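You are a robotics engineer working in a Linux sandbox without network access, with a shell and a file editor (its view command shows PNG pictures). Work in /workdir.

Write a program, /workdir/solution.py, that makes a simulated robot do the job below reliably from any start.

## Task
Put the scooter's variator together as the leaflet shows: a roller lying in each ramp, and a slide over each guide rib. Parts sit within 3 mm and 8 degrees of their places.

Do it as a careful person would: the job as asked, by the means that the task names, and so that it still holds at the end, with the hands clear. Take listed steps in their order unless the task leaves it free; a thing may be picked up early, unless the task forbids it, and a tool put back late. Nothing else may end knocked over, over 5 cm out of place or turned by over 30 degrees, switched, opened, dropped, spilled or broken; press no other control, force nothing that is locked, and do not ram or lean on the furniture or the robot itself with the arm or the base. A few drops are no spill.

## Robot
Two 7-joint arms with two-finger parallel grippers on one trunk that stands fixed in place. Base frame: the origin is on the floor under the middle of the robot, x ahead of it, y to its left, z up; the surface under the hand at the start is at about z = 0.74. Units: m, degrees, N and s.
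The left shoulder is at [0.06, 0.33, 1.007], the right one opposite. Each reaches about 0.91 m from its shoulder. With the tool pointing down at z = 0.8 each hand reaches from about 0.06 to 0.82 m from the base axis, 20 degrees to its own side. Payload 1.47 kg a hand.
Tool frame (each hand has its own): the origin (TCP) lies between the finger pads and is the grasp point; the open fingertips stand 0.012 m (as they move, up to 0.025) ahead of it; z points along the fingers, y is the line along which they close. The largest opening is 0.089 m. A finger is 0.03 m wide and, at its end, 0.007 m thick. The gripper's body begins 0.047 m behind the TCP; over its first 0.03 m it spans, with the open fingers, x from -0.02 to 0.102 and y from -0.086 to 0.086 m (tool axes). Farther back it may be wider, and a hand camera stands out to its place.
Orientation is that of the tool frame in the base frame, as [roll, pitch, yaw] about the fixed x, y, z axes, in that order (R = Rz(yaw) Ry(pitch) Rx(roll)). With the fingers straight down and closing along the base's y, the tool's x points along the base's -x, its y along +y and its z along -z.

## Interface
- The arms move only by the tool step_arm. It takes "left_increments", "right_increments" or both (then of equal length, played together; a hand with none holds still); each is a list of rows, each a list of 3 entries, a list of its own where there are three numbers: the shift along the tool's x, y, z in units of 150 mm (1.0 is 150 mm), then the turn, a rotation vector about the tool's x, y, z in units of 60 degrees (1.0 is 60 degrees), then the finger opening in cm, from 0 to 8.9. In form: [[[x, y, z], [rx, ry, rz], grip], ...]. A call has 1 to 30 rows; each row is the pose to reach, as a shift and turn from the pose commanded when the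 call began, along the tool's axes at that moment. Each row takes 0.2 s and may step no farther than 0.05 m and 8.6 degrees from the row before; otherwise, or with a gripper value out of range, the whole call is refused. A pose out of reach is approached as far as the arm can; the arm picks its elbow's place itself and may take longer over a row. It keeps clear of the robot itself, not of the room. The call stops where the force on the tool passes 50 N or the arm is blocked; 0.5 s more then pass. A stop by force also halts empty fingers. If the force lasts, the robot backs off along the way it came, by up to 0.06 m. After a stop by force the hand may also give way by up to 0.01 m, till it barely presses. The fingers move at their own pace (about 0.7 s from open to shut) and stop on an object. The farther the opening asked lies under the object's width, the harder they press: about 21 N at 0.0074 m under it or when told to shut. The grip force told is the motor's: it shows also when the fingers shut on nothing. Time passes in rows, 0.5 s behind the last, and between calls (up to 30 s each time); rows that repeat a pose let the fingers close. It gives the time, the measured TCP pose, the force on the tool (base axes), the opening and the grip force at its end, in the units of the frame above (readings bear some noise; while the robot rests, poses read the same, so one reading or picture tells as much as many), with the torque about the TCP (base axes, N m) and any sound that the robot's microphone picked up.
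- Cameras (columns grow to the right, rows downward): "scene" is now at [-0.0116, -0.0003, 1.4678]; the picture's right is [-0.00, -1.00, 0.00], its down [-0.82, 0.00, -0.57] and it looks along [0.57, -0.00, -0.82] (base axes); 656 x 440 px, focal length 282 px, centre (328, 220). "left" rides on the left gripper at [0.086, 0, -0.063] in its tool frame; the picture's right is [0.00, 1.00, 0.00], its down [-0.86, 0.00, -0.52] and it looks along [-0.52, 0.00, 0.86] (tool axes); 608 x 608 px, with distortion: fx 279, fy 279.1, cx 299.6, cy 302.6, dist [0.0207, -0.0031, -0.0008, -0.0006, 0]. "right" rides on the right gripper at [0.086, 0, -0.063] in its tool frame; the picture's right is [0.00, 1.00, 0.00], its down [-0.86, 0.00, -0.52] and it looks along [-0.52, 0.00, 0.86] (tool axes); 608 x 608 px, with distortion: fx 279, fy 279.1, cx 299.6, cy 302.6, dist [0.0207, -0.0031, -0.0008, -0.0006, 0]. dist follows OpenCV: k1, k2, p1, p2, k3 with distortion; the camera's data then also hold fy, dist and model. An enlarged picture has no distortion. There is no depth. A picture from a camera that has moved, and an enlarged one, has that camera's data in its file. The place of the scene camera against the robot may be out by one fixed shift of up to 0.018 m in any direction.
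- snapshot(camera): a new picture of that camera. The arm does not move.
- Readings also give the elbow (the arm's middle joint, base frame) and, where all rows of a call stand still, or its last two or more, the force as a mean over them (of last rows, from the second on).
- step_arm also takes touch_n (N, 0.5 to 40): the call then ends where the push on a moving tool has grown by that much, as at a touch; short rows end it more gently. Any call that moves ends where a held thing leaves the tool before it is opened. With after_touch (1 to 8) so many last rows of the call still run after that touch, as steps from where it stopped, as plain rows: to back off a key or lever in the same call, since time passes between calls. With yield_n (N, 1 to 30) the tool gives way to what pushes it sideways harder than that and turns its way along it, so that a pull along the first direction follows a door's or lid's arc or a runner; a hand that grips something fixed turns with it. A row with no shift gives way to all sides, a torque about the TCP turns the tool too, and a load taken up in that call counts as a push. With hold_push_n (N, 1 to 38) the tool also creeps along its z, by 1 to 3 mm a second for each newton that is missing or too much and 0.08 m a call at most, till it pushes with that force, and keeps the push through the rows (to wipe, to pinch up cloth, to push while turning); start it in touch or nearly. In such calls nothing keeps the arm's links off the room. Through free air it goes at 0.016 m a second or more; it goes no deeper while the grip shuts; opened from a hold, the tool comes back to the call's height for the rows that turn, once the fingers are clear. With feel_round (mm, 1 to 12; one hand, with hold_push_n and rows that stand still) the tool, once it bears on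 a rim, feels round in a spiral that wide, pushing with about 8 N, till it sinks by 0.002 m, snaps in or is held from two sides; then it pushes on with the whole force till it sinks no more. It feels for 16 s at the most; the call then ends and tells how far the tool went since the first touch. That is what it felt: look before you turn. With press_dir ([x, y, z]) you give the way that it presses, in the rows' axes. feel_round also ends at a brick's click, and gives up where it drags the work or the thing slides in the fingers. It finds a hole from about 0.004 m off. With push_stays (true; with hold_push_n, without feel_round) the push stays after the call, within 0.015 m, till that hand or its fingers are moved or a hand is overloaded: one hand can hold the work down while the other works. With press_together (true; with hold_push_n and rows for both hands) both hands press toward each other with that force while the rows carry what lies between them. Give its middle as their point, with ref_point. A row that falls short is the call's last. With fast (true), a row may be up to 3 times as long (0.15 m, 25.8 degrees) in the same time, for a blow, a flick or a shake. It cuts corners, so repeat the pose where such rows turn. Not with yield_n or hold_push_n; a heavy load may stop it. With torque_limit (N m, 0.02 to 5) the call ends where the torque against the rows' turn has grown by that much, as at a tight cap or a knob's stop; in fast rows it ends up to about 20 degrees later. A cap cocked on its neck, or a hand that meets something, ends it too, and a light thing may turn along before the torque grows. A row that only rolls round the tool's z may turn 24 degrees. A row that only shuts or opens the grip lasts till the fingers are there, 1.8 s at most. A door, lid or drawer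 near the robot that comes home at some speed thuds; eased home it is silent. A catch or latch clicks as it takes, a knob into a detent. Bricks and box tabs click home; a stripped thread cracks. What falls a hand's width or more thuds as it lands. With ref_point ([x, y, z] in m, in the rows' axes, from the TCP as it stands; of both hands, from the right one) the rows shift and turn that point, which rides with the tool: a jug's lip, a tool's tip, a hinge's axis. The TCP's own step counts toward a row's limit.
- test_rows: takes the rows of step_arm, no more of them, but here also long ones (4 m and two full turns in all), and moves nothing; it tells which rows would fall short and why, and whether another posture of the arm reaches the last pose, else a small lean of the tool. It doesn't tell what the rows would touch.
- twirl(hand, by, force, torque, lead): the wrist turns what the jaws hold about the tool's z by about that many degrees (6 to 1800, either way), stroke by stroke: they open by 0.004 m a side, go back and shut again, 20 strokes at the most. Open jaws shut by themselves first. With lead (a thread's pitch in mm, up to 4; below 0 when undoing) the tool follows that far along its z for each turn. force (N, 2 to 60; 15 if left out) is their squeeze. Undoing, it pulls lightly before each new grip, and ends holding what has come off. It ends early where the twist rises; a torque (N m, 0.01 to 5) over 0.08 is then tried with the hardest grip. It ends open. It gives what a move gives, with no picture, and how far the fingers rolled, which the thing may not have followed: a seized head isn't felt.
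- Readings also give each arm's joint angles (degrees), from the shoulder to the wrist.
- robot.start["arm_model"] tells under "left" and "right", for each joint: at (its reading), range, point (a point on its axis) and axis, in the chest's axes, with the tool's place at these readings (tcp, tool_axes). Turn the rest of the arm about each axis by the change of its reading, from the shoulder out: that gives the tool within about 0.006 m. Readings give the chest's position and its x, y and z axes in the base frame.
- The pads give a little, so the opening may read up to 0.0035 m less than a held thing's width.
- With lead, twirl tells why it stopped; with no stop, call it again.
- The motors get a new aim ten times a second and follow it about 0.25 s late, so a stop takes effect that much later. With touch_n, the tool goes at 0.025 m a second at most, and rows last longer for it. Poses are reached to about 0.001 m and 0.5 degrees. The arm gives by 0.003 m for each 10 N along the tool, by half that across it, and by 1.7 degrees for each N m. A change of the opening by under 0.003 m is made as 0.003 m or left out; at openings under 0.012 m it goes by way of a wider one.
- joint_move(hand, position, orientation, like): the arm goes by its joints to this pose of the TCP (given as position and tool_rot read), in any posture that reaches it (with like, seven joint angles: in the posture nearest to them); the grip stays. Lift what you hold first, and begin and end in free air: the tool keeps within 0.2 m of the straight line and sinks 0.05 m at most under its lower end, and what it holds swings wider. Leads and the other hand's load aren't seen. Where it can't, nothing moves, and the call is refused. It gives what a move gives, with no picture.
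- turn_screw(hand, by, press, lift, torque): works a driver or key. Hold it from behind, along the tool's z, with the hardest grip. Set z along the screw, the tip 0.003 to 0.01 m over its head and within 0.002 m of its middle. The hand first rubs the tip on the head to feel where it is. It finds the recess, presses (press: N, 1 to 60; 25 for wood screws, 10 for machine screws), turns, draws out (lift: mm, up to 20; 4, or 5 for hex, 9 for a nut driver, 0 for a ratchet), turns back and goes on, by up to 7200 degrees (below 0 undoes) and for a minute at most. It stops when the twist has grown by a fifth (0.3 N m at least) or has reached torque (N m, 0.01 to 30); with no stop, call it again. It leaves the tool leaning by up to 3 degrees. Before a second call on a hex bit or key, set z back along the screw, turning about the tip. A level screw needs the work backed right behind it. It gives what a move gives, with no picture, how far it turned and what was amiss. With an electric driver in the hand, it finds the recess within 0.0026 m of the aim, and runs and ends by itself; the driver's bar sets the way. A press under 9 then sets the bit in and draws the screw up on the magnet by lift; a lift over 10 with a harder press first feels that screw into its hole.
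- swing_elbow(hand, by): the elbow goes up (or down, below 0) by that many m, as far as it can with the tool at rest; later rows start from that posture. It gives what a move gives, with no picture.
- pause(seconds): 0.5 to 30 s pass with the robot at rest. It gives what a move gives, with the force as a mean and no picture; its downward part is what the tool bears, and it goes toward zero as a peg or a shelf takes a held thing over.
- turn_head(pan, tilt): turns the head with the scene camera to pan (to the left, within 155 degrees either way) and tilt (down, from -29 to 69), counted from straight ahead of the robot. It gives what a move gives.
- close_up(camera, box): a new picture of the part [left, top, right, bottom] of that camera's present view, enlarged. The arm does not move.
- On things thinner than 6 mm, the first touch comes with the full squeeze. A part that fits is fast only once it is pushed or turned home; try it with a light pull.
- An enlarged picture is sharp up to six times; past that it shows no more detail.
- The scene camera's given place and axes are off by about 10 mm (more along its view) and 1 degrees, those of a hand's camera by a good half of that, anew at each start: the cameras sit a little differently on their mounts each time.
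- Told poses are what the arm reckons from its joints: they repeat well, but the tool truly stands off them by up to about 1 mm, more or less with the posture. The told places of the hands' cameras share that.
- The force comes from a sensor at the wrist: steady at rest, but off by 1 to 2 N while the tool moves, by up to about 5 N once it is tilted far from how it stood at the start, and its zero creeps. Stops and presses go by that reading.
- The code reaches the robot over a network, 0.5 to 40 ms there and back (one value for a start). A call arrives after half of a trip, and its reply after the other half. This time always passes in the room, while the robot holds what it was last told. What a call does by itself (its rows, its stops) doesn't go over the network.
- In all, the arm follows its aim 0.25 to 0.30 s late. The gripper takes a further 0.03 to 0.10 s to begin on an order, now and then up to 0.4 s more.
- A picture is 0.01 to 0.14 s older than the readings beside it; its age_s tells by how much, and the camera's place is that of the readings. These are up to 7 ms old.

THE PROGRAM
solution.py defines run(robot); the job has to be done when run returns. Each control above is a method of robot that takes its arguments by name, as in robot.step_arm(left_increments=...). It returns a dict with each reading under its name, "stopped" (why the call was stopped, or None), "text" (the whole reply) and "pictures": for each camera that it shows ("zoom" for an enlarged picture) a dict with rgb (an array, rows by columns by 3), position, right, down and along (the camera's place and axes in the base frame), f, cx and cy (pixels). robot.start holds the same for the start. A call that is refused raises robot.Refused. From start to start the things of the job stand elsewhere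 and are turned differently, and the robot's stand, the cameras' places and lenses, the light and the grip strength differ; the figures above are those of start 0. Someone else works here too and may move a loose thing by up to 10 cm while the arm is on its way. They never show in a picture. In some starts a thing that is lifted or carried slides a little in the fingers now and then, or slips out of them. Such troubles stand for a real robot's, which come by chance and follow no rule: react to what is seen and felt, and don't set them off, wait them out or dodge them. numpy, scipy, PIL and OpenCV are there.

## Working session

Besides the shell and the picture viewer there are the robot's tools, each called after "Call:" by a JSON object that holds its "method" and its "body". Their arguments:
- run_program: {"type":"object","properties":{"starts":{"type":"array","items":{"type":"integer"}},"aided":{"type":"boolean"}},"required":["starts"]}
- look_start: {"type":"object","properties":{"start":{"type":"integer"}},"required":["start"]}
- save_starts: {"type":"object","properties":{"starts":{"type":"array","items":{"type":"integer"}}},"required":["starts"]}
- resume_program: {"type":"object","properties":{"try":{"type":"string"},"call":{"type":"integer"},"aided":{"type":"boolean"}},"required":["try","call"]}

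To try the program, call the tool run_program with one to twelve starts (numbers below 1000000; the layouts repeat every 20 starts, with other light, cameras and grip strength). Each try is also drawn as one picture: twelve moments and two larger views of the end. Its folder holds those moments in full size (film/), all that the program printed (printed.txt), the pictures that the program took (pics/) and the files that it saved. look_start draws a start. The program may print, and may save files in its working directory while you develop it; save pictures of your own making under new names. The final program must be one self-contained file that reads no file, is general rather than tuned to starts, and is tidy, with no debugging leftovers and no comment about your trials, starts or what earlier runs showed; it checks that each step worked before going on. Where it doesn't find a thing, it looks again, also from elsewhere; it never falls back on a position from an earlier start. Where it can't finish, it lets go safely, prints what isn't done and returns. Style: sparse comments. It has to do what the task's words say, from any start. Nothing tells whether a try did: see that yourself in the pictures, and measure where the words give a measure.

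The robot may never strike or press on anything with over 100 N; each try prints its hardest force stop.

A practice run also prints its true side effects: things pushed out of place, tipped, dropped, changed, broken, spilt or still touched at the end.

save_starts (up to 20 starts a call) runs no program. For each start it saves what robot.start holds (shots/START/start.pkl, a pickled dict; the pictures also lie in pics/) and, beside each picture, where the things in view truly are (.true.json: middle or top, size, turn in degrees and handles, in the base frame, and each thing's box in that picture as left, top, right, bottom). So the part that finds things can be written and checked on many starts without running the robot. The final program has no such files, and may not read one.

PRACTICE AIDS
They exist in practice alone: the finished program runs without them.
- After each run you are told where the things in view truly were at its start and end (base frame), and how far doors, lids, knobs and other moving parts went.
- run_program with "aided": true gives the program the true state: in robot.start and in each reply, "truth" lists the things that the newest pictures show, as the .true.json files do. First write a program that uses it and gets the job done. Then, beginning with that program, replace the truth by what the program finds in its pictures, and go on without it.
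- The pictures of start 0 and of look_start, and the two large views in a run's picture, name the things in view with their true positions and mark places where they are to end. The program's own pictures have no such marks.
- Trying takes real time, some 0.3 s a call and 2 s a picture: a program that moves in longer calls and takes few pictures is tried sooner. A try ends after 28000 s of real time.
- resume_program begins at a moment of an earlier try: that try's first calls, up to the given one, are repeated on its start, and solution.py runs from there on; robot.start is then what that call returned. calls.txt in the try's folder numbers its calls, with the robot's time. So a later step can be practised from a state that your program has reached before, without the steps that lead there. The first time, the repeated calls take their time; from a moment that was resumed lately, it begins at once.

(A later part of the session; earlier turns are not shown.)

```bash
cd /workdir/dev; cat a_base.py d_arm.py
```

```text
import heapq
from collections import namedtuple
from contextlib import suppress
from functools import lru_cache, reduce

import cv2
import numpy as np
from scipy import ndimage
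from scipy.spatial.transform import Rotation

# Lengths are in mm and angles in degrees.
EX, EY, EZ = np.eye(3)
DOWN = np.diag([-1.0, 1.0, -1.0])
NEVER = float("inf")
SURE = 0.62
SLACK = 2.4


class Trouble(Exception):
    pass


def vec(*values):
    return np.array(values, float)


def norm(v):
    return np.linalg.norm(v, axis=-1)


def unit(v):
    return v / np.maximum(norm(v), 1e-12)[..., None]


def wrap(angle, period=360):
    return (angle + period / 2) % period - period / 2


def heading(v):
    return np.degrees(np.arctan2(v[1], v[0]))


def angle_between(a, b):
    return np.degrees(np.arccos(np.clip(unit(a) @ unit(b), -1, 1)))


def turn(rotvec):
    return cv2.Rodrigues(np.radians(np.asarray(rotvec, float)))[0]


def turn_of(R):
    return Rotation.from_matrix(R).as_rotvec(degrees=True)


def swing(a, b):
    """The rotation vector of the shortest turn from direction a to direction b."""
    return unit(np.cross(a, b) + 1e-9 * EX) * angle_between(a, b)


def hand_axes(yaw, tilt=0.0):
    """Fingers down, turned by yaw; a positive tilt raises the camera's side."""
    return turn(EZ * yaw) @ DOWN @ turn(EY * tilt)


class Pose:
    def __init__(self, R=None, p=(0, 0, 0)):
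        self.R = np.eye(3) if R is None else R
        self.p = np.array(p, float)

    def __matmul__(self, other):
        return Pose(self.R @ other.R, self.R @ other.p + self.p)

    def __call__(self, points):
        return points @ self.R.T + self.p

    def local(self, points):
        return (points - self.p) @ self.R

    def inverse(self):
        return Pose(self.R.T, -self.p @ self.R)

    def shifted(self, by):
        return Pose(self.R, self.p + by)

    def near(self, other, distance, angle):
        return norm(other.p - self.p) < distance and norm(turn_of(other.R @ self.R.T)) < angle

    def toward(self, other, share):
        return Pose(turn(share * turn_of(other.R @ self.R.T)) @ self.R, self.p + share * (other.p - self.p))


MOUNT = Pose(np.array([[0, 1, 0], [-0.85585, 0, -0.51723], [-0.51723, 0, 0.85585]]).T, (86.3, 0, -62.85))


def fingertip(gap):
    """How far the fingertips stand ahead of the TCP at an opening."""
    return np.sqrt(55.5 ** 2 - (gap / 2 - 9) ** 2) - 30.47


class Chain:
    """One arm's joints, for telling beforehand where it reaches and in which posture."""

    def __init__(self, model, chest):
        self.at = np.array(model["at"])
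        self.range = np.array(model["range"])
        self.range[3] = 24, 176
        self.points = chest(1000 * np.array(model["point"]))
        self.axes = unit(np.array(model["axis"]) @ chest.R.T)
        self.tool = chest @ Pose(np.array(model["tool_axes"]).T, 1000 * np.array(model["tcp"]))
        self.shoulder = self.points[0]
        self.rest = vec(0, 15, 0, 110, 0, 55, 0)
        self.rest_heading = heading(self.forward(self.rest)[0].p - self.shoulder)

    def forward(self, q):
        move, points, axes = Pose(), [], []
        for point, axis, change in zip(self.points, self.axes, q - self.at):
            points.append(move(point))
            axes.append(move.R @ axis)
            R = turn(axis * change)
            move = move @ Pose(R, point - R @ point)
        return move @ self.tool, np.array(points), np.array(axes)

    def solve(self, pose):
        """The joint angles for a pose with the elbow up."""
        q = self.rest.copy()
        q[0] = wrap(heading(pose.p - self.shoulder) - self.rest_heading) * np.sign(self.axes[0, 2])
        used = [0, 1, 3, 4, 5]
        for _ in range(25):
            tool, points, axes = self.forward(q)
            along = tool.R[:, 2]
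            error = np.r_[(pose.p - tool.p) / 300, pose.R[:, 2] - along]
            if norm(error) < 2e-3:
                q[6] = turn_of(pose.R @ tool.R.T) @ axes[6]
                return q
            jacobian = np.c_[np.cross(axes, tool.p - points) / 300, np.cross(axes, along)][used]
            step = np.degrees(np.linalg.solve(jacobian @ jacobian.T + 1e-3 * np.eye(5), jacobian @ error))
            q[used] += step * min(1, 25 / abs(step).max())
        return None

    def follow(self, q, poses):
        """The joint angles that the arm drifts through when it is led along poses."""
        postures = []
        for pose in poses:
            for _ in range(2):
                tool, points, axes = self.forward(q)
                error = np.r_[(pose.p - tool.p) / 300, np.radians(turn_of(pose.R @ tool.R.T))]
                jacobian = np.c_[np.cross(axes, tool.p - points) / 300, axes]
                q = q + np.degrees(jacobian @ np.linalg.solve(jacobian.T @ jacobian + 1e-4 * np.eye(6), error))
            postures.append(q)
        return np.array(postures)

    def spare(self, q):
        """How far joint angles stay from their limits and from the wrist's dead point."""
        dead = np.hypot(q[..., 5], 0.5 * (abs(q[..., 4]) - 90)) - 8
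        return min((q - self.range[:, 0]).min(), (self.range[:, 1] - q).min(), dead.min())

    def posture(self, pose):
        q = self.solve(pose)
        return q if q is not None and self.spare(q) > 8 else None

    def balls(self, q):
        _, points, axes = self.forward(q)
        forearm = np.linspace(points[4], points[3], 6)
        return np.c_[np.r_[forearm + 35 * axes[5], forearm - 35 * axes[5]], np.full(12, 62)]


@lru_cache
def hand_balls(opening):
    """The hand as points with radii, in the tool's axes."""
    half, tip = opening / 2, fingertip(opening)
    rim = [(-15, 0, -41), (-15, 0, -2.2), (-12.8, 0, 0), (12.8, 0, 0), (15, 0, -2.2), (15, 0, -41)]
    rim = np.r_[rim, outline(rim, 3)[:, :3], outline([(0, 0, -2), (0, 0, -41)], 4)[:, :3]]
    bracket = [(-8.2, 0, -41), (-8.2, 0, -8.5), (8.2, 0, -8.5), (8.2, 0, -41)]
    bracket = np.r_[bracket, outline(bracket, 3)[:, :3]]
    finger = np.r_[rim - EZ, rim + 3.5 * EY, rim + 7 * EY, bracket + 11 * EY, bracket + 14 * EY] + [0, half, tip]
    side = np.r_[np.c_[finger, np.zeros(len(finger))],
                 [(0, half + 14, tip - 50, 17), (0, half + 28, tip - 61, 18), (0, min(half + 41, 74), -50, 18),
                  (0, 30, -72, 30), (0, 22, -105, 41), (0, 15, -140, 48)]]
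    return np.r_[side, side * [1, -1, 1, 1], [(0, 0, -70, 27), (0, 0, -175, 52), (0, 0, -215, 58), (0, 0, -250, 64),
                                              (97, 0, -82, 30), (60, 0, -100, 26)]]


class Camera:
    def __init__(self, robot, name):
        self.robot, self.name = robot, name
        self.correction, self.white = Pose(), vec(190, 175, 155)
        self.full = self.picture(robot.start, name)

    def picture(self, reply, key):
        return Picture(reply["pictures"][key], self.correction, self.white)

    def snapshot(self):
        self.full = self.picture(self.robot.snapshot(camera=self.name), self.name)
        return self.full

    def enlarge(self, pixels):
        size = self.full.size
        low, high = np.clip([pixels.min(0), pixels.max(0)], 0, size)
        span = size * np.clip(((high - low) / size).max(), 1 / 6, 0.9)
        corner = np.clip((low + high - span) / 2, 0, size - span)
        box = [round(v) for v in np.r_[corner, corner + span]]
        return self.picture(self.robot.close_up(camera=self.name, box=box), "zoom")

    def look(self, point, radius):
        return self.enlarge(self.full.project(point + radius * np.r_[np.eye(3), -np.eye(3)] @ self.full.eye.R.T))

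    def mosaic(self, points):
        """One sharp picture of a wide area, joined from enlarged ones."""
        pixels = np.clip(self.full.project(points), 0, self.full.size)
        low, span = pixels.min(0), np.ptp(pixels, axis=0)
        cell = span / (3, 2)
        tiles = [self.enlarge(low + [at * cell - 2, (at + 1) * cell + 2]) for at in np.array(list(np.ndindex(3, 2)))]
        zoom = tiles[0].f / self.full.f
        size, centre = (span * zoom).astype(int), (self.full.centre - low) * zoom
        rgb = np.zeros((size[1], size[0], 3), np.float32)
        for tile in tiles:
            ratio = tiles[0].f / tile.f
            cv2.warpAffine(tile.rgb, np.c_[ratio * np.eye(2), centre - ratio * tile.centre], tuple(size), rgb,
                           borderMode=cv2.BORDER_TRANSPARENT)
        whole = tiles[0]
        whole.rgb, whole.size, whole.centre = rgb, size, centre
        return whole


class Arm:
    """pose is where the tool was last seen to be, aim where it was last sent."""

    def __init__(self, robot, name, side):
        self.robot, self.name, self.side = robot, name, side
        start = robot.start
        chest = Pose(np.array(start["chest axes"]).T, 1000 * np.array(start["chest position"]))
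        self.chain = Chain(start["arm_model"][name], chest)
        self.parking = Pose(hand_axes(90 * side), self.chain.shoulder + vec(230, 230 * side, 55))
        self.read(start)
        self.aim, self.sightings, self.opening = self.pose, 0, 89
        self.camera = Camera(robot, name)
        self.told_mount = self.pose.inverse() @ self.camera.full.told
        self.set_mount(MOUNT)
        self.held = self.grip = None

    def set_mount(self, mount):
        self.mount = mount
        self.camera.correction = self.told_mount.inverse() @ mount

    def read(self, reply):
        R = Rotation.from_euler("xyz", reply[self.name + "_tool_rot"], degrees=True).as_matrix()
        self.pose = Pose(R, 1000 * np.array(reply[self.name + "_position"]))
        self.joints = np.array(reply[self.name + "_joint angles"])
        self.gap = 1000 * reply[self.name + "_finger_gap"]
        return reply["stopped"]

    def look(self, point, radius):
        self.camera.full.eye = self.pose @ self.mount
        picture = self.camera.look(point, radius)
        self.pose = picture.told @ self.told_mount.inverse()
        self.sightings += 1
        self.aim = self.aim.toward(self.pose, max(0.12, 1 / (1 + self.sightings)))
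        return picture

    def holds(self):
        return self.gap > self.grip.width - 4.5

    def fingers(self):
        return Thing(Fingers(max(self.gap, self.grip.width if self.held else 0)), self.pose)

    def play(self, poses, **options):
        """Run through poses and come to rest; gives the reason of a stop."""
        poses = poses + poses[-1:]
        while poses:
            rows = []
            for pose in poses[:30]:
                step = self.aim.inverse() @ pose
                rotvec = turn_of(step.R)
                if norm(rotvec) > 170:
                    break
                rows.append([(step.p / 150).tolist(), (rotvec / 60).tolist(), float(self.opening) / 10])
            stopped = self.read(self.robot.step_arm(**{self.name + "_increments": rows}, **options))
            self.aim, poses = poses[len(rows) - 1], poses[len(rows):]
            if stopped or not (poses or self.pose.near(self.aim, 2, 1.5)):
                self.aim, self.sightings = self.pose, 0
            if stopped:
                return stopped
        return None

    def line(self, start, end, stride):
        """Poses along a straight line; the roll goes the way round that the wrist's range allows."""
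        lean = swing(start.R[:, 2], end.R[:, 2])
        roll = turn_of((turn(lean) @ start.R).T @ end.R)[2]
        first, last = self.chain.solve(start), self.chain.solve(end)
        if first is not None and last is not None:
            wrist = (last[6] - first[6]) * np.sign(self.chain.axes[6] @ self.chain.tool.R[:, 2])
            roll = wrist + wrap(roll - wrist)
        count = int(max(1, np.ceil(norm(end.p - start.p) / stride), np.ceil(np.hypot(norm(lean), roll) / 8.2)))
        return [Pose(turn(lean * t) @ start.R @ turn(EZ * roll * t), start.p + t * (end.p - start.p))
                for t in np.arange(1, count + 1) / count]

    def path(self, route, stride):
        return [pose for start, end in zip([self.aim] + route, route) for pose in self.line(start, end, stride) + [end]]

    def move(self, *route, stride=30):
        for rest in (route, route[-1:]):
            if stopped := self.play(self.path(list(rest), stride)):
                raise Trouble(f"the {self.name} arm was stopped: {stopped}")
            if self.pose.near(route[-1], 2, 1.5):
                return
        raise Trouble(f"the {self.name} hand fell short")

    def feel(self, pose, force):
        """Go slowly till the pose is reached or something is touched; gives the distance that is left."""
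        self.play(self.path([pose], 3), touch_n=force)
        return norm(self.aim.p - pose.p)

    def rub(self, pose, force):
        self.play(self.path([pose], 2.5), hold_push_n=force)
        self.aim, self.sightings = self.pose, 0

    def set_opening(self, opening):
        self.opening = opening
        self.play([self.aim] * 3)

    def jump(self, pose, posture):
        """Go by the joints; tells whether the robot was willing."""
        angles = Rotation.from_matrix(pose.R).as_euler("xyz", degrees=True)
        try:
            stopped = self.read(self.robot.joint_move(hand=self.name, position=(pose.p / 1000).tolist(),
                                                      orientation=angles.tolist(), like=posture.tolist()))
        except self.robot.Refused:
            return False
        self.aim, self.sightings = self.pose, 0
        if stopped:
            raise Trouble(f"the {self.name} arm was stopped: {stopped}")
        return True

    def calibrate(self):
        """Find where the hand's camera truly sits from the look of the fingers."""
        views = []
        for opening, radius in ((18, 40), (70, 78)):
            self.set_opening(opening)
            self.play([self.aim] * 2)
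            picture = self.look(self.pose(10 * EZ), radius)
            picture.eye = MOUNT
            views.append((picture, Fingers(self.gap)))
        guesses = [match(*views[0], depth * EZ, [np.eye(3)], 16)[0] for depth in range(-21, 22, 3)]
        guesses = [match(*views[0], guess.pose.p, [np.eye(3)], 3)[0] for guess in guesses]
        fits = []
        for guess in sorted(guesses, key=lambda thing: -thing.score)[:4]:
            pose, _ = refine(views[:1], guess.pose, 1.5, (9, 9, 9, 0.05, 0.05, 0.05))
            fits.append(refine(views, pose, 1, (5, 5, 5, 1, 1, 1)))
        pose, score = max(fits, key=lambda fit: fit[1])
        if score > 0.55:
            self.set_mount(pose.inverse() @ MOUNT)
        self.opening = 89
        return score > 0.55
```

```bash
cd /workdir/dev; cat f_task.py
```

```text
class Fitter:
    def __init__(self, robot):
        self.robot = robot
        self.arms = [Arm(robot, "left", 1), Arm(robot, "right", -1)]
        self.scene = Camera(robot, "scene")
        self.active = self.bench = None

    # Moving

    def travel(self, arm, goal):
        """Bring a hand to a pose; the other arm makes room first."""
        if self.active is not arm:
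            self.park()
        self.active = arm
        self.bench.failed.append(goal)
        poses = []
        if not Pose(goal.R, (*goal.p[:2], arm.aim.p[2])).near(arm.aim, 4, 5):
            for lowest_jump in (0, 200, NEVER):
                poses, posture = decide(routes(self.bench, arm, goal, lowest_jump), "get there")
                if posture is None:
                    break
                arm.move(*poses[:2])
                if arm.jump(poses[2], posture):
                    poses = poses[3:]
                    break
        arm.move(*poses, goal)
        self.bench.failed.pop()

    def park(self):
        if self.active:
            self.active.opening = 89
            self.travel(self.active, self.active.parking)
            self.active = None

    def go_look(self, point, arms=None, seen_from=()):
        options = [option for arm in arms or self.arms
                   for option in viewpoints(self.bench, arm, point, norm(point - arm.chain.shoulder) / 100
                                            + (arm is not self.active), seen_from)]
        arm, tool = decide(options, "look there")
        arm.opening = 89
        self.travel(arm, tool)
        return arm

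    # Finding

    def find_housing(self):
        """The housing as the scene camera sees it, found by its red base."""
        grid = np.mgrid[150:1000:3, -700:700:3, 748:749].T[0]
        for pan, tilt in ((0, 54), (25, 50), (-25, 50)):
            self.robot.turn_head(pan=pan, tilt=tilt)
            wide = self.scene.snapshot()
            red = ndimage.binary_opening(wide.marks(is_red(*wide.colours()), grid), np.ones((3, 3)))
            labels, count = ndimage.label(ndimage.binary_closing(red, np.ones((19, 19))))
            areas = [grid[labels == label + 1] for label in range(count)]
            middles = [(area.min(0) + area.max(0)) / 2 for area in areas if len(area) > 500]
            for middle in sorted(middles, key=lambda point: abs(point[1])):
                picture = self.scene.look(middle + 20 * EZ, 105)
                housing = max((locate(picture, HOUSING, middle + dz * EZ, HOUSING.turns, 70, (30, 30, 30, 5, 5, 5), tries=4)
                               for dz in (-25, -5, 15, 35)), key=lambda thing: thing.score)
                if housing.score > 0.55:
                    return wide, housing.pose
        raise Trouble("the housing is not to be seen")

    def set_bench(self, wide, seen, point, yaw):
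        """Stand the housing level at a point, and correct the scene camera to agree with that."""
        self.bench = Bench(Pose(turn(EZ * yaw), point))
        self.scene.correction = wide.told.inverse() @ self.bench.centre @ seen.inverse() @ wide.told
        wide.eye = wide.told @ self.scene.correction
        self.bench.find_fixtures(wide)
        self.bench.map_clutter(wide, self.bench.known())
        self.scene.white = wide.white

    def measure_housing(self, arm):
        """The housing as a hand sees it. As it stands level and is grey, it also trues that camera's lean and colours."""
        centre, eyes = self.bench.centre, []
        for _ in range(3):
            self.go_look(centre(40 * EZ), [arm], eyes)
            picture = arm.look(centre(40 * EZ), 100)
            housing = max((locate(picture, HOUSING, centre(dz * EZ), HOUSING.turns, 50, (20, 20, 20, 5, 5, 5), tries=4)
                           for dz in (-12, 0, 12)), key=lambda thing: thing.score)
            lean = swing(housing.pose.R[:, 2], EZ)
            if housing.score > 0.65 and norm(lean) < 2:
                pivot = arm.pose(15 * EZ)
                fix = Pose(turn(lean), pivot) @ Pose(None, -pivot)
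                arm.set_mount(arm.pose.inverse() @ fix @ picture.eye)
                grey = np.median(picture.sample(picture.project(housing.pose(circle(49, 46, 2)[:, :3]))[None])[0], axis=0)
                arm.camera.white = grey * 170 / grey[1]
                return fix @ housing.pose
            eyes.append(picture.eye.p)
        raise Trouble(f"the {arm.name} hand's camera does not find the housing")

    def prepare(self):
        for arm in self.arms:
            arm.move(arm.parking)
        wide, seen = self.find_housing()
        yaw = heading(seen.R[:, 0])
        self.set_bench(wide, seen, wide.at_height(wide.project(seen.p), 740), yaw)
        poses = []
        for arm in self.arms:
            for y in (170, 300, 60):
                self.travel(arm, Pose(hand_axes(30 * arm.side), (380, y * arm.side, self.bench.table + 190)))
                if arm.calibrate():
                    break
            else:
                raise Trouble(f"the {arm.name} hand's camera does not find its fingers")
            poses.append(self.measure_housing(arm))
        yaw += np.mean([wrap(heading(pose.R[:, 0]) - yaw, 120) for pose in poses])
        self.set_bench(wide, seen, np.mean([pose.p for pose in poses], axis=0), yaw)

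    def survey(self):
        """Look over the whole bench with the scene camera."""
        bench = self.bench
        self.park()
        wide = self.scene.snapshot()
        bench.find_fixtures(wide)
        sharp = self.scene.mosaic(bench.centre.p + [(x, y, 0) for x in (-270, 340) for y in (-480, 480)])
        bench.loose = []
        for thing in on_bench(sharp, bench.wanted(), bench.table, bench.known()):
            alike = sum(other.shape is thing.shape for other in bench.loose)
            if norm(thing.pose.p - bench.centre.p) < 560 and alike < len(bench.free_seats(thing.shape)) + 1:
                bench.loose.append(thing)
        bench.map_clutter(wide, bench.known() + bench.loose)

    def scan(self, arm, point):
        """Enter the parts that a hand's camera shows on the bench round a point."""
        bench = self.bench
        for thing in on_bench(arm.look(point, 150), bench.wanted(), bench.table, bench.known() + [arm.fingers()])[::-1]:
            if thing.score > 0.65:
                bench.note(thing)

    def scan_housing(self, shape, seen_from):
        """Enter a part that has fallen into the housing."""
        bench = self.bench
        arm = self.go_look(bench.centre(45 * EZ), seen_from=seen_from)
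        if picture := self.refit_housing(arm):
            seen_from.append(picture.eye.p)
            for k in bench.free_seats(shape):
                self.confirm(arm, picture, shape, k)
            for thing in in_housing(picture, shape, bench.known()):
                if thing.score > SURE:
                    bench.note(thing)

    def refit_housing(self, arm, others=()):
        """Measure the housing anew from where the hand is now, as the arm's own error differs from place to place."""
        bench = self.bench
        picture = arm.look(bench.centre(45 * EZ), 62)
        housing = locate(picture, HOUSING, bench.centre.p, [turn(EZ * a) @ bench.centre.R for a in (0, -1, 1)], 5,
                         (3, 3, 3, 0.1, 0.1, 0.5), bench.known()[1:] + [arm.fingers(), *others])
        if housing.score < 0.5 or not housing.pose.near(bench.centre, 5, 2):
            return None
        bench.housing = housing
        return picture

    def confirm(self, arm, picture, shape, k):
        """Whether a picture shows a part home in its seat; the bench is told."""
        bench = self.bench
        bench.seated.pop((shape, k), None)
        seat, others = bench.housing.pose @ shape.seats[k], bench.known() + [arm.fingers()]
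        fits = [refine([(picture, shape)], Pose(turn(EZ * a) @ seat.R, seat.p), 1.2, (0.15, 0.15, 0.15, 1, 1, 3), others)
                for a in (0, -3, 3)]
        thing = Thing(shape, *max(fits, key=lambda fit: fit[1]))
        if thing.score * picture.colour_agreement(thing, others) > SURE and thing.sits_at(seat, 1.4, 6.5):
            bench.note(thing)
        return (shape, k) in bench.seated

    def examine(self, shape, point, reach):
        """Measure a part near a point with a hand's camera, from a second side if need be; gives it if it is loose."""
        bench, eyes = self.bench, []
        for _ in range(2):
            arm = self.go_look(point, seen_from=eyes)
            if norm((point - bench.centre.p)[:2]) < 95:
                self.refit_housing(arm)
            picture = arm.look(point, shape.radius + reach + 8)
            for k, seat in bench.free_seats(shape).items():
                if norm(seat.p - point) < 12 and self.confirm(arm, picture, shape, k):
                    return None
            others = [thing for thing in bench.obstacles() if thing not in bench.loose or norm(thing.pose.p - point) > 10]
            thing = locate(picture, shape, point, shape.turns, reach, (10, 10, 10, 15, 15, 15), others).levelled()
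            if thing.score * picture.colour_agreement(thing, others) > SURE:
                bench.note(thing)
                return thing if thing in bench.loose else None
            eyes.append(picture.eye.p)
            self.scan(arm, point)
            if not bench.lacking(shape):
                break
        return None

    def check(self, shapes):
        """Look once more at the seated parts of some shapes."""
        bench = self.bench
        arm = self.go_look(bench.centre(45 * EZ))
        picture = self.refit_housing(arm)
        for shape, k in list(bench.seated):
            if shape in shapes and not (picture and self.confirm(arm, picture, shape, k)):
                bench.seated.pop((shape, k), None)
                self.examine(shape, bench.housing.pose(shape.seats[k].p), 8)

    def search(self, shape):
        """Account for the parts of a shape: from the head, then in the housing and over the bench with the hands."""
        bench, eyes = self.bench, []
        self.survey()
        for guess in [thing for thing in bench.loose if thing.shape is shape and thing.score <= SURE]:
            if bench.lacking(shape) and guess in bench.loose:
                bench.loose.remove(guess)
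                self.examine(shape, guess.pose.p, 0.6 * shape.radius)
        for _ in range(2):
            if bench.lacking(shape):
                self.scan_housing(shape, eyes)
        for x, y in ((70, 0), (0, 90), (0, -90), (-150, 0), (90, 230), (90, -230), (-120, 260), (-120, -260), (190, 330),
                     (190, -330)):
            if bench.lacking(shape):
                point = bench.centre.p + (x, y, 10)
                with suppress(Trouble):
                    self.scan(self.go_look(point), point)

    def next_part(self, shape):
        bench = self.bench
        hand = (self.active or self.arms[0]).chain.shoulder

        def doubt(thing):
            troubles = sum(norm(tool.p - thing.pose.p) < 40 for tool in bench.failed)
            in_the_way = norm((thing.pose.p - bench.centre.p)[:2]) < 50
            return 2 * troubles + 20 * max(0, 0.72 - thing.score) + norm(thing.pose.p - hand) / 400 - 3 * in_the_way

        guess = min((thing for thing in bench.loose if thing.shape is shape), key=doubt, default=None)
        if guess is None:
            raise Trouble(f"a {shape.name} is not to be found")
        bench.loose.remove(guess)
        return self.examine(shape, guess.pose.p, 0.6 * shape.radius)

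    # Handling

    def handle(self, part):
        """Bring a part a step nearer to its seat. A hand's pose counts as failed till it has served."""
        planner = Planner(self.bench, part.shape, part)
        self.bench.failed.append(part.pose)
        plan = decide(planner.picks(self.arms, self.active) + planner.drags(self.arms), f"take a {part.shape.name}")
        self.bench.failed[-1] = plan.tool
        if isinstance(plan, Drag):
            self.drag(part, *plan)
        else:
            self.pick(part, *plan)
            self.put(plan.arm)

    def close_in(self, part, arm, tool, opening):
        """Come close over a part and measure it once more; gives the pose of the hand that suits it now."""
        arm.opening = opening
        self.travel(arm, tool.shifted(35 * approach(tool)))
        picture = arm.look(part.pose.p, part.shape.radius + 10)
        others = self.bench.obstacles(part) + [arm.fingers()]
        again = locate(picture, part.shape, part.pose.p, [part.pose.R], 4, (0.5, 0.5, 0.3, 0.1, 0.1, 2), others)
        if again.score < 0.45 or not again.pose.near(part.pose, 4.5, 8):
            raise Trouble(f"a {part.shape.name} is no longer where it was")
        tool, part.pose = again.pose @ part.pose.inverse() @ tool, again.pose
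        arm.move(tool.shifted(22 * approach(tool)))
        return tool

    def drag(self, part, arm, tool, stroke, shift):
        tool = self.close_in(part, arm, tool, 30)
        arm.set_opening(0)
        if 0.5 < arm.feel(tool.shifted(-3 * EZ), 3) < 5:
            arm.rub(arm.aim.shifted(stroke), 4)
        arm.move(arm.aim.shifted(25 * EZ), stride=5)
        self.bench.loose.remove(part)
        self.examine(part.shape, part.pose.p + shift, 12)

    def pick(self, part, arm, tool, held, opening, grip):
        bench, shape = self.bench, part.shape
        tool = self.close_in(part, arm, tool, opening)
        if arm.feel(tool, 5) > 1.5:
            arm.move(tool.shifted(35 * approach(tool)), stride=10)
            raise Trouble(f"the fingers met something beside a {shape.name}")
        arm.set_opening(grip.width - 8)
        if not -4 < arm.gap - grip.width < 1.5:
            arm.set_opening(opening)
            arm.move(tool.shifted(35 * approach(tool)), stride=10)
            raise Trouble(f"the fingers missed a {shape.name}")
        bench.failed.pop()
        bench.loose.remove(part)
        arm.held, arm.grip = Thing(shape, held), grip
        body = part.pose(shape.edges[:, :3])
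        shifts = [0 * EZ] + [size * way for size in (4, 9, 15) for way in AROUND[::2]]
        shift = max(shifts, key=lambda by: min(2, *(bench.room(body + by + z * EZ).min() for z in (8, 16))))
        arm.move(tool.shifted(shift + 3 * EZ), tool.shifted(shift + 25 * EZ), stride=6)

    def inspect(self, arm):
        """Measure how the part lies in the fingers; gives it, unless it is not seen well."""
        shape = arm.held.shape
        if not arm.holds():
            raise Trouble(f"a {shape.name} slipped out of the fingers")
        picture = arm.look(arm.pose(arm.held.pose.p), shape.radius + 10)
        guess, axes, others = arm.pose @ arm.held.pose, arm.pose.R, [arm.fingers()]
        stiff = 5 if shape is PLATE else 0.1
        spread = (2, 1, 2, stiff, 15, stiff)
        thing = Thing(shape, *refine([(picture, shape)], guess, 2, spread, others, axes))
        if thing.score < 0.72:
            angles = (0,) if shape is ROLLER and arm.grip.seats else (0, -10, 10, -20, 20, -35, 35)
            slipped = locate(picture, shape, guess.p, [turn(axes[:, 1] * a) @ guess.R for a in angles], 8, spread, others,
                             axes=axes)
            thing = max(thing, slipped, key=lambda fit: fit.score)
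        if thing.score < 0.5:
            return None
        arm.held = Thing(shape, arm.pose.inverse() @ thing.pose)
        return thing

    def put(self, arm, chances=3):
        """Carry the part to its seat, or to the mat where the grip does not suit, and let go of it there."""
        shape = arm.held.shape
        sure = self.inspect(arm)
        for _ in range(14):
            planner = Planner(self.bench, shape)
            ways = [way for way in planner.ways_down(arm.held.pose.R, arm.grip) if chances > 0 or not way.seat]
            plan = decide(planner.puts(arm, arm.grip, arm.held.pose, ways, arm.aim, arm.joints), f"put a {shape.name} down")
            if not plan.hover.near(arm.aim, 3, 3):
                self.travel(arm, plan.hover)
            elif plan.seat and not sure:
                chances -= 1
            else:
                arm.move(plan.hover)
                self.bench.spots = self.bench.spots[norm((self.bench.spots - plan.tool(arm.held.pose.p))[:, :2]) > 40]
                if arm.feel(plan.tool, 8 if plan.seat else 4) < plan.leeway:
                    return self.release(arm, plan)
                chances -= 1
                arm.move(plan.hover, stride=6)
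            sure = self.inspect(arm)
            if plan.seat and sure:
                sure = self.refit_housing(arm, [sure])
        raise Trouble(f"a {shape.name} does not go down")

    def release(self, arm, plan):
        shape, point = arm.held.shape, plan.seat.p if plan.seat else arm.aim(arm.held.pose.p)
        arm.set_opening(arm.grip.width + SLACK)
        arm.held = None
        arm.move(arm.aim.shifted(16 * EZ), stride=5)
        arm.move(arm.aim.shifted(24 * EZ))
        for k, seat in self.bench.free_seats(shape).items():
            if norm(seat.p - point) < 1 and self.confirm(arm, arm.look(point, shape.radius + 10), shape, k):
                return
        self.examine(shape, point, 8)

    def recover(self):
        """After a trouble, finish with what is still held, or let the empty fingers go free."""
        arm = self.active
        if arm and arm.held:
            arm.set_opening(arm.opening)
            if arm.holds():
                return self.put(arm, chances=1)
            arm.held = None
            arm.move(arm.aim.shifted(40 * EZ), stride=10)

    def fit(self, *shapes):
        """Put in all parts of some shapes, in their order, and look them over at the end."""
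        free_seats = self.bench.free_seats
        troubles, troubled = 0, False
        for _ in range(40):
            try:
                self.recover()
                shape = next(filter(free_seats, shapes), None)
                if not shape:
                    self.check(shapes)
                    if not any(map(free_seats, shapes)):
                        return
                    continue
                if troubled or self.bench.lacking(shape):
                    self.search(shape)
                troubled = False
                if free_seats(shape) and (part := self.next_part(shape)):
                    self.handle(part)
            except Trouble as trouble:
                troubles, troubled = troubles + 1, True
                if troubles > 14:
                    raise
                print(f"Trying again, as {trouble}.")
        raise Trouble("too many attempts have failed")

    def assemble(self):
        self.prepare()
        self.fit(SLEEVE, ROLLER)
        self.fit(PLATE, SLIDE)

    def withdraw(self):
        """Lower what is still held till it touches, let go, and take the hand away."""
        arm = self.active
        if arm and arm.held:
            arm.feel(Pose(arm.aim.R, (*arm.aim.p[:2], self.bench.table + 20)), 4)
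            arm.set_opening(arm.grip.width + 6)
            arm.held = None
            arm.move(arm.aim.shifted(60 * EZ), stride=10)
        self.park()

    def missing(self):
        return ", ".join(f"{len(self.bench.free_seats(shape) if self.bench else shape.seats)} x {shape.name}"
                         for shape in ORDER if not self.bench or self.bench.free_seats(shape))


def run(robot):
    fitter = Fitter(robot)
    try:
        fitter.assemble()
    except (Trouble, robot.Refused) as trouble:
        print(f"Not done, as {trouble}. Not in place: {fitter.missing()}.")
    try:
        fitter.withdraw()
    except (Trouble, robot.Refused) as trouble:
        print(f"The hand is not clear, as {trouble}.")
```

```bash
cd /workdir/dev; cat e_plan.py
```

```text
class Bench:
    """What stands where on the bench."""
    CELL = 6

    def __init__(self, housing):
        self.centre = housing
        self.table = housing.p[2]
        self.housing = Thing(HOUSING, housing)
        self.fixtures, self.loose, self.seated, self.failed = [], [], {}, []
        self.overview, self.explained = None, []
        self.corner = housing.p - vec(330, 720, 0)
        self.clutter = np.full((1, 1, 1), 999.0)
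        self.spots = np.zeros((0, 3))

    def known(self):
        parts = [Thing(shape, self.housing.pose @ pose) for (shape, _), pose in self.seated.items()]
        return [self.housing] + parts + self.fixtures

    def obstacles(self, without=None):
        return self.known() + [thing for thing in self.loose if thing.score > SURE and thing is not without]

    def free_seats(self, shape):
        return {k: self.housing.pose @ seat for k, seat in enumerate(shape.seats) if (shape, k) not in self.seated}

    def lacking(self, shape):
        return sum(thing.shape is shape and thing.score > SURE for thing in self.loose) < len(self.free_seats(shape))

    def wanted(self):
        return [shape for shape in (ROLLER, SLIDE, PLATE, SLEEVE) if self.free_seats(shape)]

    def note(self, thing):
        """Enter a part that was seen, as seated or as loose."""
        shape, body = thing.shape, thing.pose(thing.shape.edges[:, :3])
        self.loose = [other for other in self.loose if other.distance(body).min() > -3.5
                      and (other.shape is not shape or norm(other.pose.p - thing.pose.p) > shape.radius)]
        seats = [k for k, seat in enumerate(shape.seats) if thing.sits_at(self.housing.pose @ seat, 2.2, 7)]
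        if seats:
            self.seated[shape, seats[0]] = self.housing.pose.inverse() @ thing.pose
        else:
            self.loose.append(thing)
            if self.to_clutter(body).min() < 8:
                self.map_clutter(self.overview, self.explained + [thing])
        self.loose = [other for other in self.loose if other.shape in self.wanted()]

    def to_clutter(self, points):
        return ndimage.map_coordinates(self.clutter, ((points - self.corner) / self.CELL).T, order=1, mode="nearest")

    def room(self, points, without=None):
        """The distance from each point to the nearest thing that stands on the table."""
        room = self.to_clutter(points)
        for thing in self.obstacles(without):
            near = norm(points - thing.pose.p) < thing.shape.radius + 85
            if near.any():
                room[near] = np.minimum(room[near], thing.distance(points[near]))
        return room

    def clearance(self, balls, pose=Pose(), without=None):
        points = pose(balls[:, :3])
        return (np.minimum(self.room(points, without), points[:, 2] - self.table) - balls[:, 3]).min()

    def admits(self, arm, q):
        balls = arm.chain.balls(q)
        return self.clearance(balls) > 0 and balls[0, 0] > 130

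    def blame(self, pose):
        return 5 * sum(pose.near(other, 7, 20) for other in self.failed)

    def find_fixtures(self, picture):
        """Find the leaflet, the base and the boards. The leaflet's paper sets the picture's white."""
        middle = self.centre.p
        leaflet = max((locate(picture, LEAFLET, middle + (150, y, 2), LEAFLET.turns, 100, (20, 20, 0.5, 0.3, 2, 5), tries=4)
                       for y in (-120, 0, 120)), key=lambda thing: thing.score)
        paper = picture.project(leaflet.pose(np.mgrid[20:280:10, -190:190:10, :1].T[0]))
        picture.white = np.percentile(picture.sample(paper), 70, axis=(0, 1))
        level = (0.1, 0.05, 0.05, 5)
        base = locate(picture, BASE, middle, spun([0 * EZ], 3, 180), 3, (0.3, 0.3) + level, [self.housing], 2)
        self.fixtures = [Thing(Leaflet(4), leaflet.pose), Thing(BASE, Pose(base.pose.R, middle))]
        grid = middle + np.mgrid[-280:280:4, -520:520:4, :1].T[0]
        wood = picture.marks(is_wood(*picture.colours()), grid + 9 * EZ)
        labels, count = ndimage.label(ndimage.binary_opening(wood, np.ones((7, 7))))
        for area in (grid[labels == label + 1] for label in range(count)):
            if len(area) > 750:
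                board = max((locate(picture, shape, area.mean(0), spun([0 * EZ], 3), 40, (9, 9) + level, tries=4)
                             for shape in BOARDS), key=lambda thing: thing.score)
                self.fixtures += [board] * bool(board.score > 0.5)

    def map_clutter(self, picture, explained):
        """Whatever is neither mat nor explained counts as standing as high as the picture allows."""
        self.overview, self.explained = picture, explained
        mat = is_mat(*picture.colours())
        strange = ~mat & ~picture.covered(explained, self.table, 9)
        strange = ndimage.binary_opening(strange, np.ones((3, 3)))
        grid = self.corner + self.CELL * np.moveaxis(np.indices((125, 240, 45), np.float32), 0, -1)
        on_mat = picture.marks(ndimage.binary_erosion(mat, iterations=2), grid[:, :, 0])
        blocked = np.logical_and.accumulate(picture.marks(strange, grid), axis=2)
        blocked &= np.logical_or.accumulate(on_mat, axis=0)[..., None]
        self.clutter = self.CELL * (ndimage.distance_transform_edt(~blocked) - 0.5)
        inland = np.cumsum(on_mat, axis=0) > 70 / self.CELL
        self.spots = grid[::3, ::3, 0][(on_mat & inland)[::3, ::3]]

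    def free_spots(self, arm, without=None):
        """Roomy places on the mat within an arm's reach, each with a cost."""
        spots = self.spots[between(norm((self.spots - arm.chain.shoulder)[:, :2]), 320, 650) < 0]
        costs = sum((enough / np.clip(self.room(spots + z * EZ, without), 1, 1.4 * enough)) ** 2
                    for z, enough in ((5, 50), (160, 100))).tolist()
        chosen = []
        for cost, spot in sorted(zip(costs, spots), key=lambda pair: pair[0]):
            if cost < 8 and len(chosen) < 10 and all(norm(spot - other) > 65 for _, other in chosen):
                chosen.append((cost - min(costs), spot))
        return chosen


# An option is a generator that yields its costs one by one and returns its plan.
def best_of(options):
    heap, paid = [(0.0, k, option) for k, option in enumerate(options)], 0.0
    while heap:
        cost, k, option = heapq.heappop(heap)
        if cost > paid:
            yield cost - paid
            paid = cost
        try:
            cost += next(option)
        except StopIteration as end:
            return end.value
        if cost < NEVER:
            heapq.heappush(heap, (cost, k, option))
    yield NEVER


def decide(options, what):
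    search = best_of(options)
    try:
        while next(search) < NEVER:
            pass
    except StopIteration as end:
        return end.value
    raise Trouble(f"found no way to {what}")


def lean_cost(up):
    """The cost of the hand's lean, from the upward direction in the tool's axes."""
    x, y, z = up.T
    tilt = np.degrees(np.arctan2(x, -z))
    cost = np.interp(tilt, (-33, 0, 45, 64), (1.4, 0, 1.2, 3.5)) + 8 * y ** 2
    return np.where((between(tilt, -33, 64) < 0) & (abs(y) < 0.55), cost, NEVER)


def tightness(clearance, least):
    return max(0.0, 12 * (least / clearance) ** 2 - 0.4) if clearance > least else NEVER


def approach(pose):
    """The most upward direction along the faces of the fingers."""
    return unit(EZ - pose.R[2, 1] * pose.R[:, 1])


Way = namedtuple("Way", "cost R seat")
Pick = namedtuple("Pick", "arm tool held opening grip")
Put = namedtuple("Put", "tool hover seat leeway")
Drag = namedtuple("Drag", "arm tool stroke shift")
Route = namedtuple("Route", "poses posture")


class Planner:
    """Chooses how to take one part and where to let go of it: at its seat, or on the mat for a better grip."""
    REGRIP, DRAG = 14, 28

    def __init__(self, bench, shape, part=None):
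        self.bench, self.shape, self.part = bench, shape, part
        body = np.vstack([0.8 * shape.edges[:, :3], shape.edges[:, :3]])
        self.seats = [seat for seat in bench.free_seats(shape).values()
                      if all(other.distance(seat(body) + z * EZ).min() > 0
                             for other in bench.loose if other is not part for z in (0, 10))]
        self.to_seats = [Way(0, seat.R @ same, seat) for seat in self.seats for same in shape.symmetries]
        self.to_mat = [Way(self.REGRIP * (1 + quarters), turn(swing(up, EZ)), None) for up, quarters in shape.rests]
        self.spots = lru_cache(lambda arm: bench.free_spots(arm, part))

    def ways_down(self, R, grip):
        """The turns in which a part that has the turn R in the hand can be put down; on the mat it may still lean."""
        leans = [(abs(angle) / 6, turn(grip.axis * angle)) for angle in (0, -15, 15)]
        ways = [Way(way.cost + cost, way.R @ lean, None) for way in self.to_mat for cost, lean in leans]
        ways += self.to_seats * (grip.seats and self.shape is not ROLLER)
        costs = lean_cost(np.array([way.R[2] for way in ways]) @ R.T)
        ways = [Way(way.cost + cost, way.R, way.seat) for way, cost in zip(ways, costs) if cost < NEVER]
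        return ways + [Way(0, None, seat) for seat in self.seats] * (grip.seats and self.shape is ROLLER)

    def reach(self, arm, tool, start):
        q = arm.chain.posture(tool)
        yield NEVER if q is None else abs(q[6] - start[6]) / 300 + max(0, 25 - arm.chain.spare(q)) / 8
        yield NEVER if arm.chain.posture(tool.shifted(60 * EZ)) is None or not self.bench.admits(arm, q) else 0
        return q

    def puts(self, arm, grip, held, ways, origin, start):
        shape, bench = self.shape, self.bench
        balls = np.r_[hand_balls(grip.width), hand_balls(grip.width + SLACK)]

        def at(cost, tool, rise, seat, leeway):
            hover, way_there = tool.shifted(rise * EZ), norm((tool.p - origin.p)[:2])
            yield cost + (max(0, way_there + 25 - norm((bench.centre.p - origin.p)[:2])) / 100 if seat else way_there / 400)
            yield bench.blame(hover) + 0.3 * (arm.held is not None and not hover.near(origin, 5, 8))
            yield tightness(bench.clearance(balls, tool), 0.3 if seat else 0.8)
            yield from self.reach(arm, tool, start)
            return Put(tool, hover, seat, leeway)

        def in_ramp(seat, hand):
            out, up, _ = hand(held.p)
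            lift = max(0, 0.7 * max(out, 0) - up)
            yield (out - 1.5) ** 2 / 3 + 0.4 * max(0, up - 4.5) ** 2 if -1.6 < out < 6 else NEVER
            return (yield from at(0, (seat @ hand).shifted(lift * EZ), 23, seat, 2))

        def by(way):
            yield way.cost
            if way.R is None:
                return (yield from best_of(in_ramp(way.seat, hand) for hand in shape.hands))
            tool = Pose(way.R) @ held.inverse()
            tips = tool(balls[balls[:, 3] == 0, :3])[:, 2].min()
            if way.seat:
                height = bench.housing.pose.local(way.seat.p)[2]
                drop = max(0, shape.lowest_tip - height - tips)
                cost = drop / 4 if drop < min(22, shape.leeway) else NEVER
                tool, rise = tool.shifted(way.seat(shape.bias * EX) + drop * EZ), max(8, shape.hover - height - drop)
                return (yield from at(cost, tool, rise, way.seat, max(2, shape.leeway - drop)))
            height = -(shape.edges[:, :3] @ way.R[2]).min()
            drop = max(0, 2.5 - height - tips)
            yield drop * (1 + drop / 4)
            return (yield from best_of(at(cost, Pose(R, (*spot[:2], bench.table + height + drop)) @ tool, 25, None, 4)
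                                       for cost, spot in self.spots(arm) for R in ROUND[:24]))

        return map(by, ways)

    def picks(self, arms, active):
        part, shape, bench = self.part, self.shape, self.bench

        def with_offset(arm, grip, pose, R, aside, bite, ways, q):
            patch, tip = grip.patch @ R, fingertip(grip.width)
            origin = vec(patch[:, 0].mean() + aside, 0, patch[:, 2].min() + bite + 1 - tip)
            x, _, z = (patch - origin).T
            depth = np.minimum(14 - abs(x), tip - 1 - z).max()
            yield (aside / 10) ** 2 + 0.25 * (shape.bite - depth) ** 2 if depth > 2.7 else NEVER
            held = Pose(R, R @ origin).inverse()
            tool = pose @ held.inverse()
            yield bench.blame(tool)
            shut = bench.clearance(hand_balls(grip.width), tool, part)
            yield tightness(shut, 0.8)
            clearance, opening = max((min(5, shut, bench.clearance(hand_balls(opening), tool)), opening)
                                     for opening in grip.width + vec(5, 8, 12))
            yield tightness(clearance, 0.8) - tightness(shut, 0.8)
            yield from best_of(self.puts(arm, grip, held, ways, tool, q))
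            return Pick(arm, tool, held, opening, grip)

        def with_turn(arm, grip, pose, R):
            yield lean_cost(pose.R[2] @ R) + (arm is not active)
            ways = self.ways_down(R.T, grip)
            least = min((way.cost for way in ways), default=NEVER)
            yield least - self.REGRIP * (not grip.seats)
            q = yield from self.reach(arm, pose @ Pose(R, -25 * R[:, 2]), arm.joints)
            ways = [Way(way.cost - least, way.R, way.seat) for way in ways]
            return (yield from best_of(with_offset(arm, grip, pose, R, aside, shape.bite + more, ways, q)
                                       for aside in range(-12, 13, 3) for more in (3, 0, -1.2, -2.4, -3.6)))

        def with_grip(grip, squared):
            """A part that leans may be taken as it lies, or be squared by the closing fingers."""
            axis = part.pose.R @ grip.axis
            lean = swing(axis, axis * (1, 1, 0)) * squared
            yield self.REGRIP * (not grip.seats) + norm(lean) / 10 if not squared or 4 < norm(lean) < 42 else NEVER
            pose, R = Pose(turn(lean) @ part.pose.R, part.pose.p), turn(swing(EY, grip.axis))
            return (yield from best_of(with_turn(arm, grip, pose, R @ turn(EY * a)) for arm in arms for a in range(0, 360, 15)))

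        return [with_grip(grip, squared) for grip in shape.grips for squared in {False, shape in (ROLLER, SLIDE)}]

    def drags(self, arms):
        """Options for drawing a hemmed-in part into the open under the shut fingertips; a lying cylinder rolls."""
        part, bench = self.part, self.bench
        body, axis = part.pose(self.shape.edges[:, :3]), part.pose.R[:, 2]
        top = vec(*part.pose.p[:2], body[:, 2].max())
        _, quarters = max(self.shape.rests, key=lambda rest: part.pose.R[2] @ rest[0])
        across = unit(np.cross(axis, EZ)) * (self.shape.symmetries is ROUND and abs(axis[2]) < 0.4)

        def with_hand(shift, arm, R, aside):
            tool = Pose(R, top + aside * R[:, 0] + fingertip(0) * EZ)
            rolled = across * (across @ shift)
            x, y, _ = abs(tool.local(top - rolled))
            yield abs(aside) / 9 + bench.blame(tool) if x < 11 and y < 6 else NEVER
            yield tightness(min(bench.clearance(hand_balls(0), tool.shifted(by), part)
                                for by in np.linspace(0, shift + rolled, 6)), 0.8)
            yield from self.reach(arm, tool, arm.joints)
            return Drag(arm, tool, shift + rolled, shift)

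        def by(shift):
            before, after = bench.room(top + [0 * shift, shift], part)
            yield self.DRAG + self.REGRIP * quarters + 150 / np.clip(after, 5, 35) + before / 2 - (after - before) / 10
            yield 5 * max(0, 1 - min(bench.room(body + 2 * EZ + by, part).min() for by in np.linspace(shift / 4, shift, 6)))
            return (yield from best_of(with_hand(shift, arm, hand_axes(yaw), aside)
                                       for arm in arms for yaw in range(0, 360, 15) for aside in (-9, -4, 0, 4, 9)))

        return [by(size * way) for size in (5, 12, 20, 30) for way in AROUND]


def viewpoints(bench, arm, point, extra, seen_from=()):
    """Options for poses from which an arm's camera looks at a point."""
    def option(yaw, tilt, distance):
        R = hand_axes(yaw, tilt)
        tool = Pose(R, point - R @ MOUNT(distance * EZ))
        eye = tool(MOUNT.p)
        yield extra + abs(tilt - 5) / 30 + (distance - 210) / 60 + 3 * sum(norm(eye - other) < 130 for other in seen_from)
        q = arm.chain.posture(tool)
        yield NEVER if q is None else abs(q[6] - arm.joints[6]) / 200 + max(0, 30 - arm.chain.spare(q)) / 10
        around = point + circle(12, 5, 8)[:, :3]
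        yield 6 * np.any([thing.hides(around, eye) for thing in bench.known()], axis=0).mean() + bench.blame(tool)
        yield 0 if bench.clearance(hand_balls(89), tool) > 22 and bench.admits(arm, q) else NEVER
        return arm, tool

    return [option(yaw, tilt, distance)
            for yaw in range(0, 360, 20) for tilt in (-20, 0, 15, 30, 50) for distance in (210, 250, 300)]


def routes(bench, arm, goal, lowest_jump):
    """Options for going up, across and down to a pose: along straight lines, or across by the joints."""
    chain, balls = arm.chain, hand_balls(round(max(arm.opening, arm.gap)))
    if arm.held:
        points = arm.held.pose(arm.held.shape.edges[::3, :3])
        balls = np.r_[balls, np.c_[points, np.zeros(len(points))]]

    def raised(pose, height):
        lowest = (pose(balls[:, :3])[:, 2] - balls[:, 3]).min()
        return pose.shifted(EZ * max(0, bench.table + height - lowest))

    def drawn_in(pose, by):
        out = (pose.p - chain.shoulder) * (1, 1, 0)
        return pose.shifted(-unit(out) * np.clip(norm(out) - 340, 0, by))

    def steps(poses, stride):
        return [pose for a, b in zip(poses, poses[1:]) for pose in arm.line(a, b, stride)]

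    def strain(postures):
        if chain.spare(postures) < min(3, chain.spare(arm.joints) - 1):
            return NEVER
        last = postures[-1]
        return (abs(last[2]) / 25 + max(0, 15 - chain.spare(last)) / 3
                + 30 * (not all(bench.admits(arm, q) for q in postures[::-2])))

    def straight(height, way):
        yield height / 60 + way
        start, end = raised(arm.aim, height), raised(goal, height)
        inner = [drawn_in(pose, 170) for pose in (start, end)]
        upright = [Pose(turn(swing(pose.R[:, 2], -EZ)) @ pose.R, pose.p) for pose in inner]
        via = ([], [Pose(end.R, start.p)], [Pose(start.R, end.p)], inner, upright)[way]
        poses = [start] + [raised(pose, height) for pose in via] + [end]
        yield 3 * tightness(min(bench.clearance(balls, pose) for pose in steps(poses, 8)), 2.5)
        yield strain(chain.follow(arm.joints, steps([arm.aim] + poses + [goal], 20)))
        return Route(poses, None)

    def by_joints(height, inward):
        yield height / 100 + inward / 50 + (5 if arm.held else 1)
        start, end = (raised(pose, height) for pose in (arm.aim, goal))
        first, last = drawn_in(start, inward), drawn_in(end, inward)
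        q = chain.posture(last)
        yield NEVER if q is None else 0
        yield 10 * any(bench.clearance(balls, pose) < 2 for pose in steps([start, first], 15) + steps([last, end], 15))
        up = chain.follow(arm.joints, steps([arm.aim, start, first], 20))
        across = np.linspace(up[-1], q, int(abs(q - up[-1]).max() / 4) + 15)
        yield strain(np.r_[up, across, chain.follow(q, steps([last, end, goal], 20))])
        poses = [chain.forward(q)[0] for q in across]
        yield NEVER if min(pose.p[2] for pose in poses) < min(first.p[2], last.p[2]) - 40 else 0
        yield tightness(min(bench.clearance(balls, pose) for pose in poses), 8)
        return Route([start, first, last, end], q)

    return ([straight(height, way) for height in (40, 62, 85, 130, 200) for way in range(5)]
            + [by_joints(height, inward) for height in (100, 150, 220, 300) if height >= lowest_jump
               for inward in (0, 80, 200)])
```

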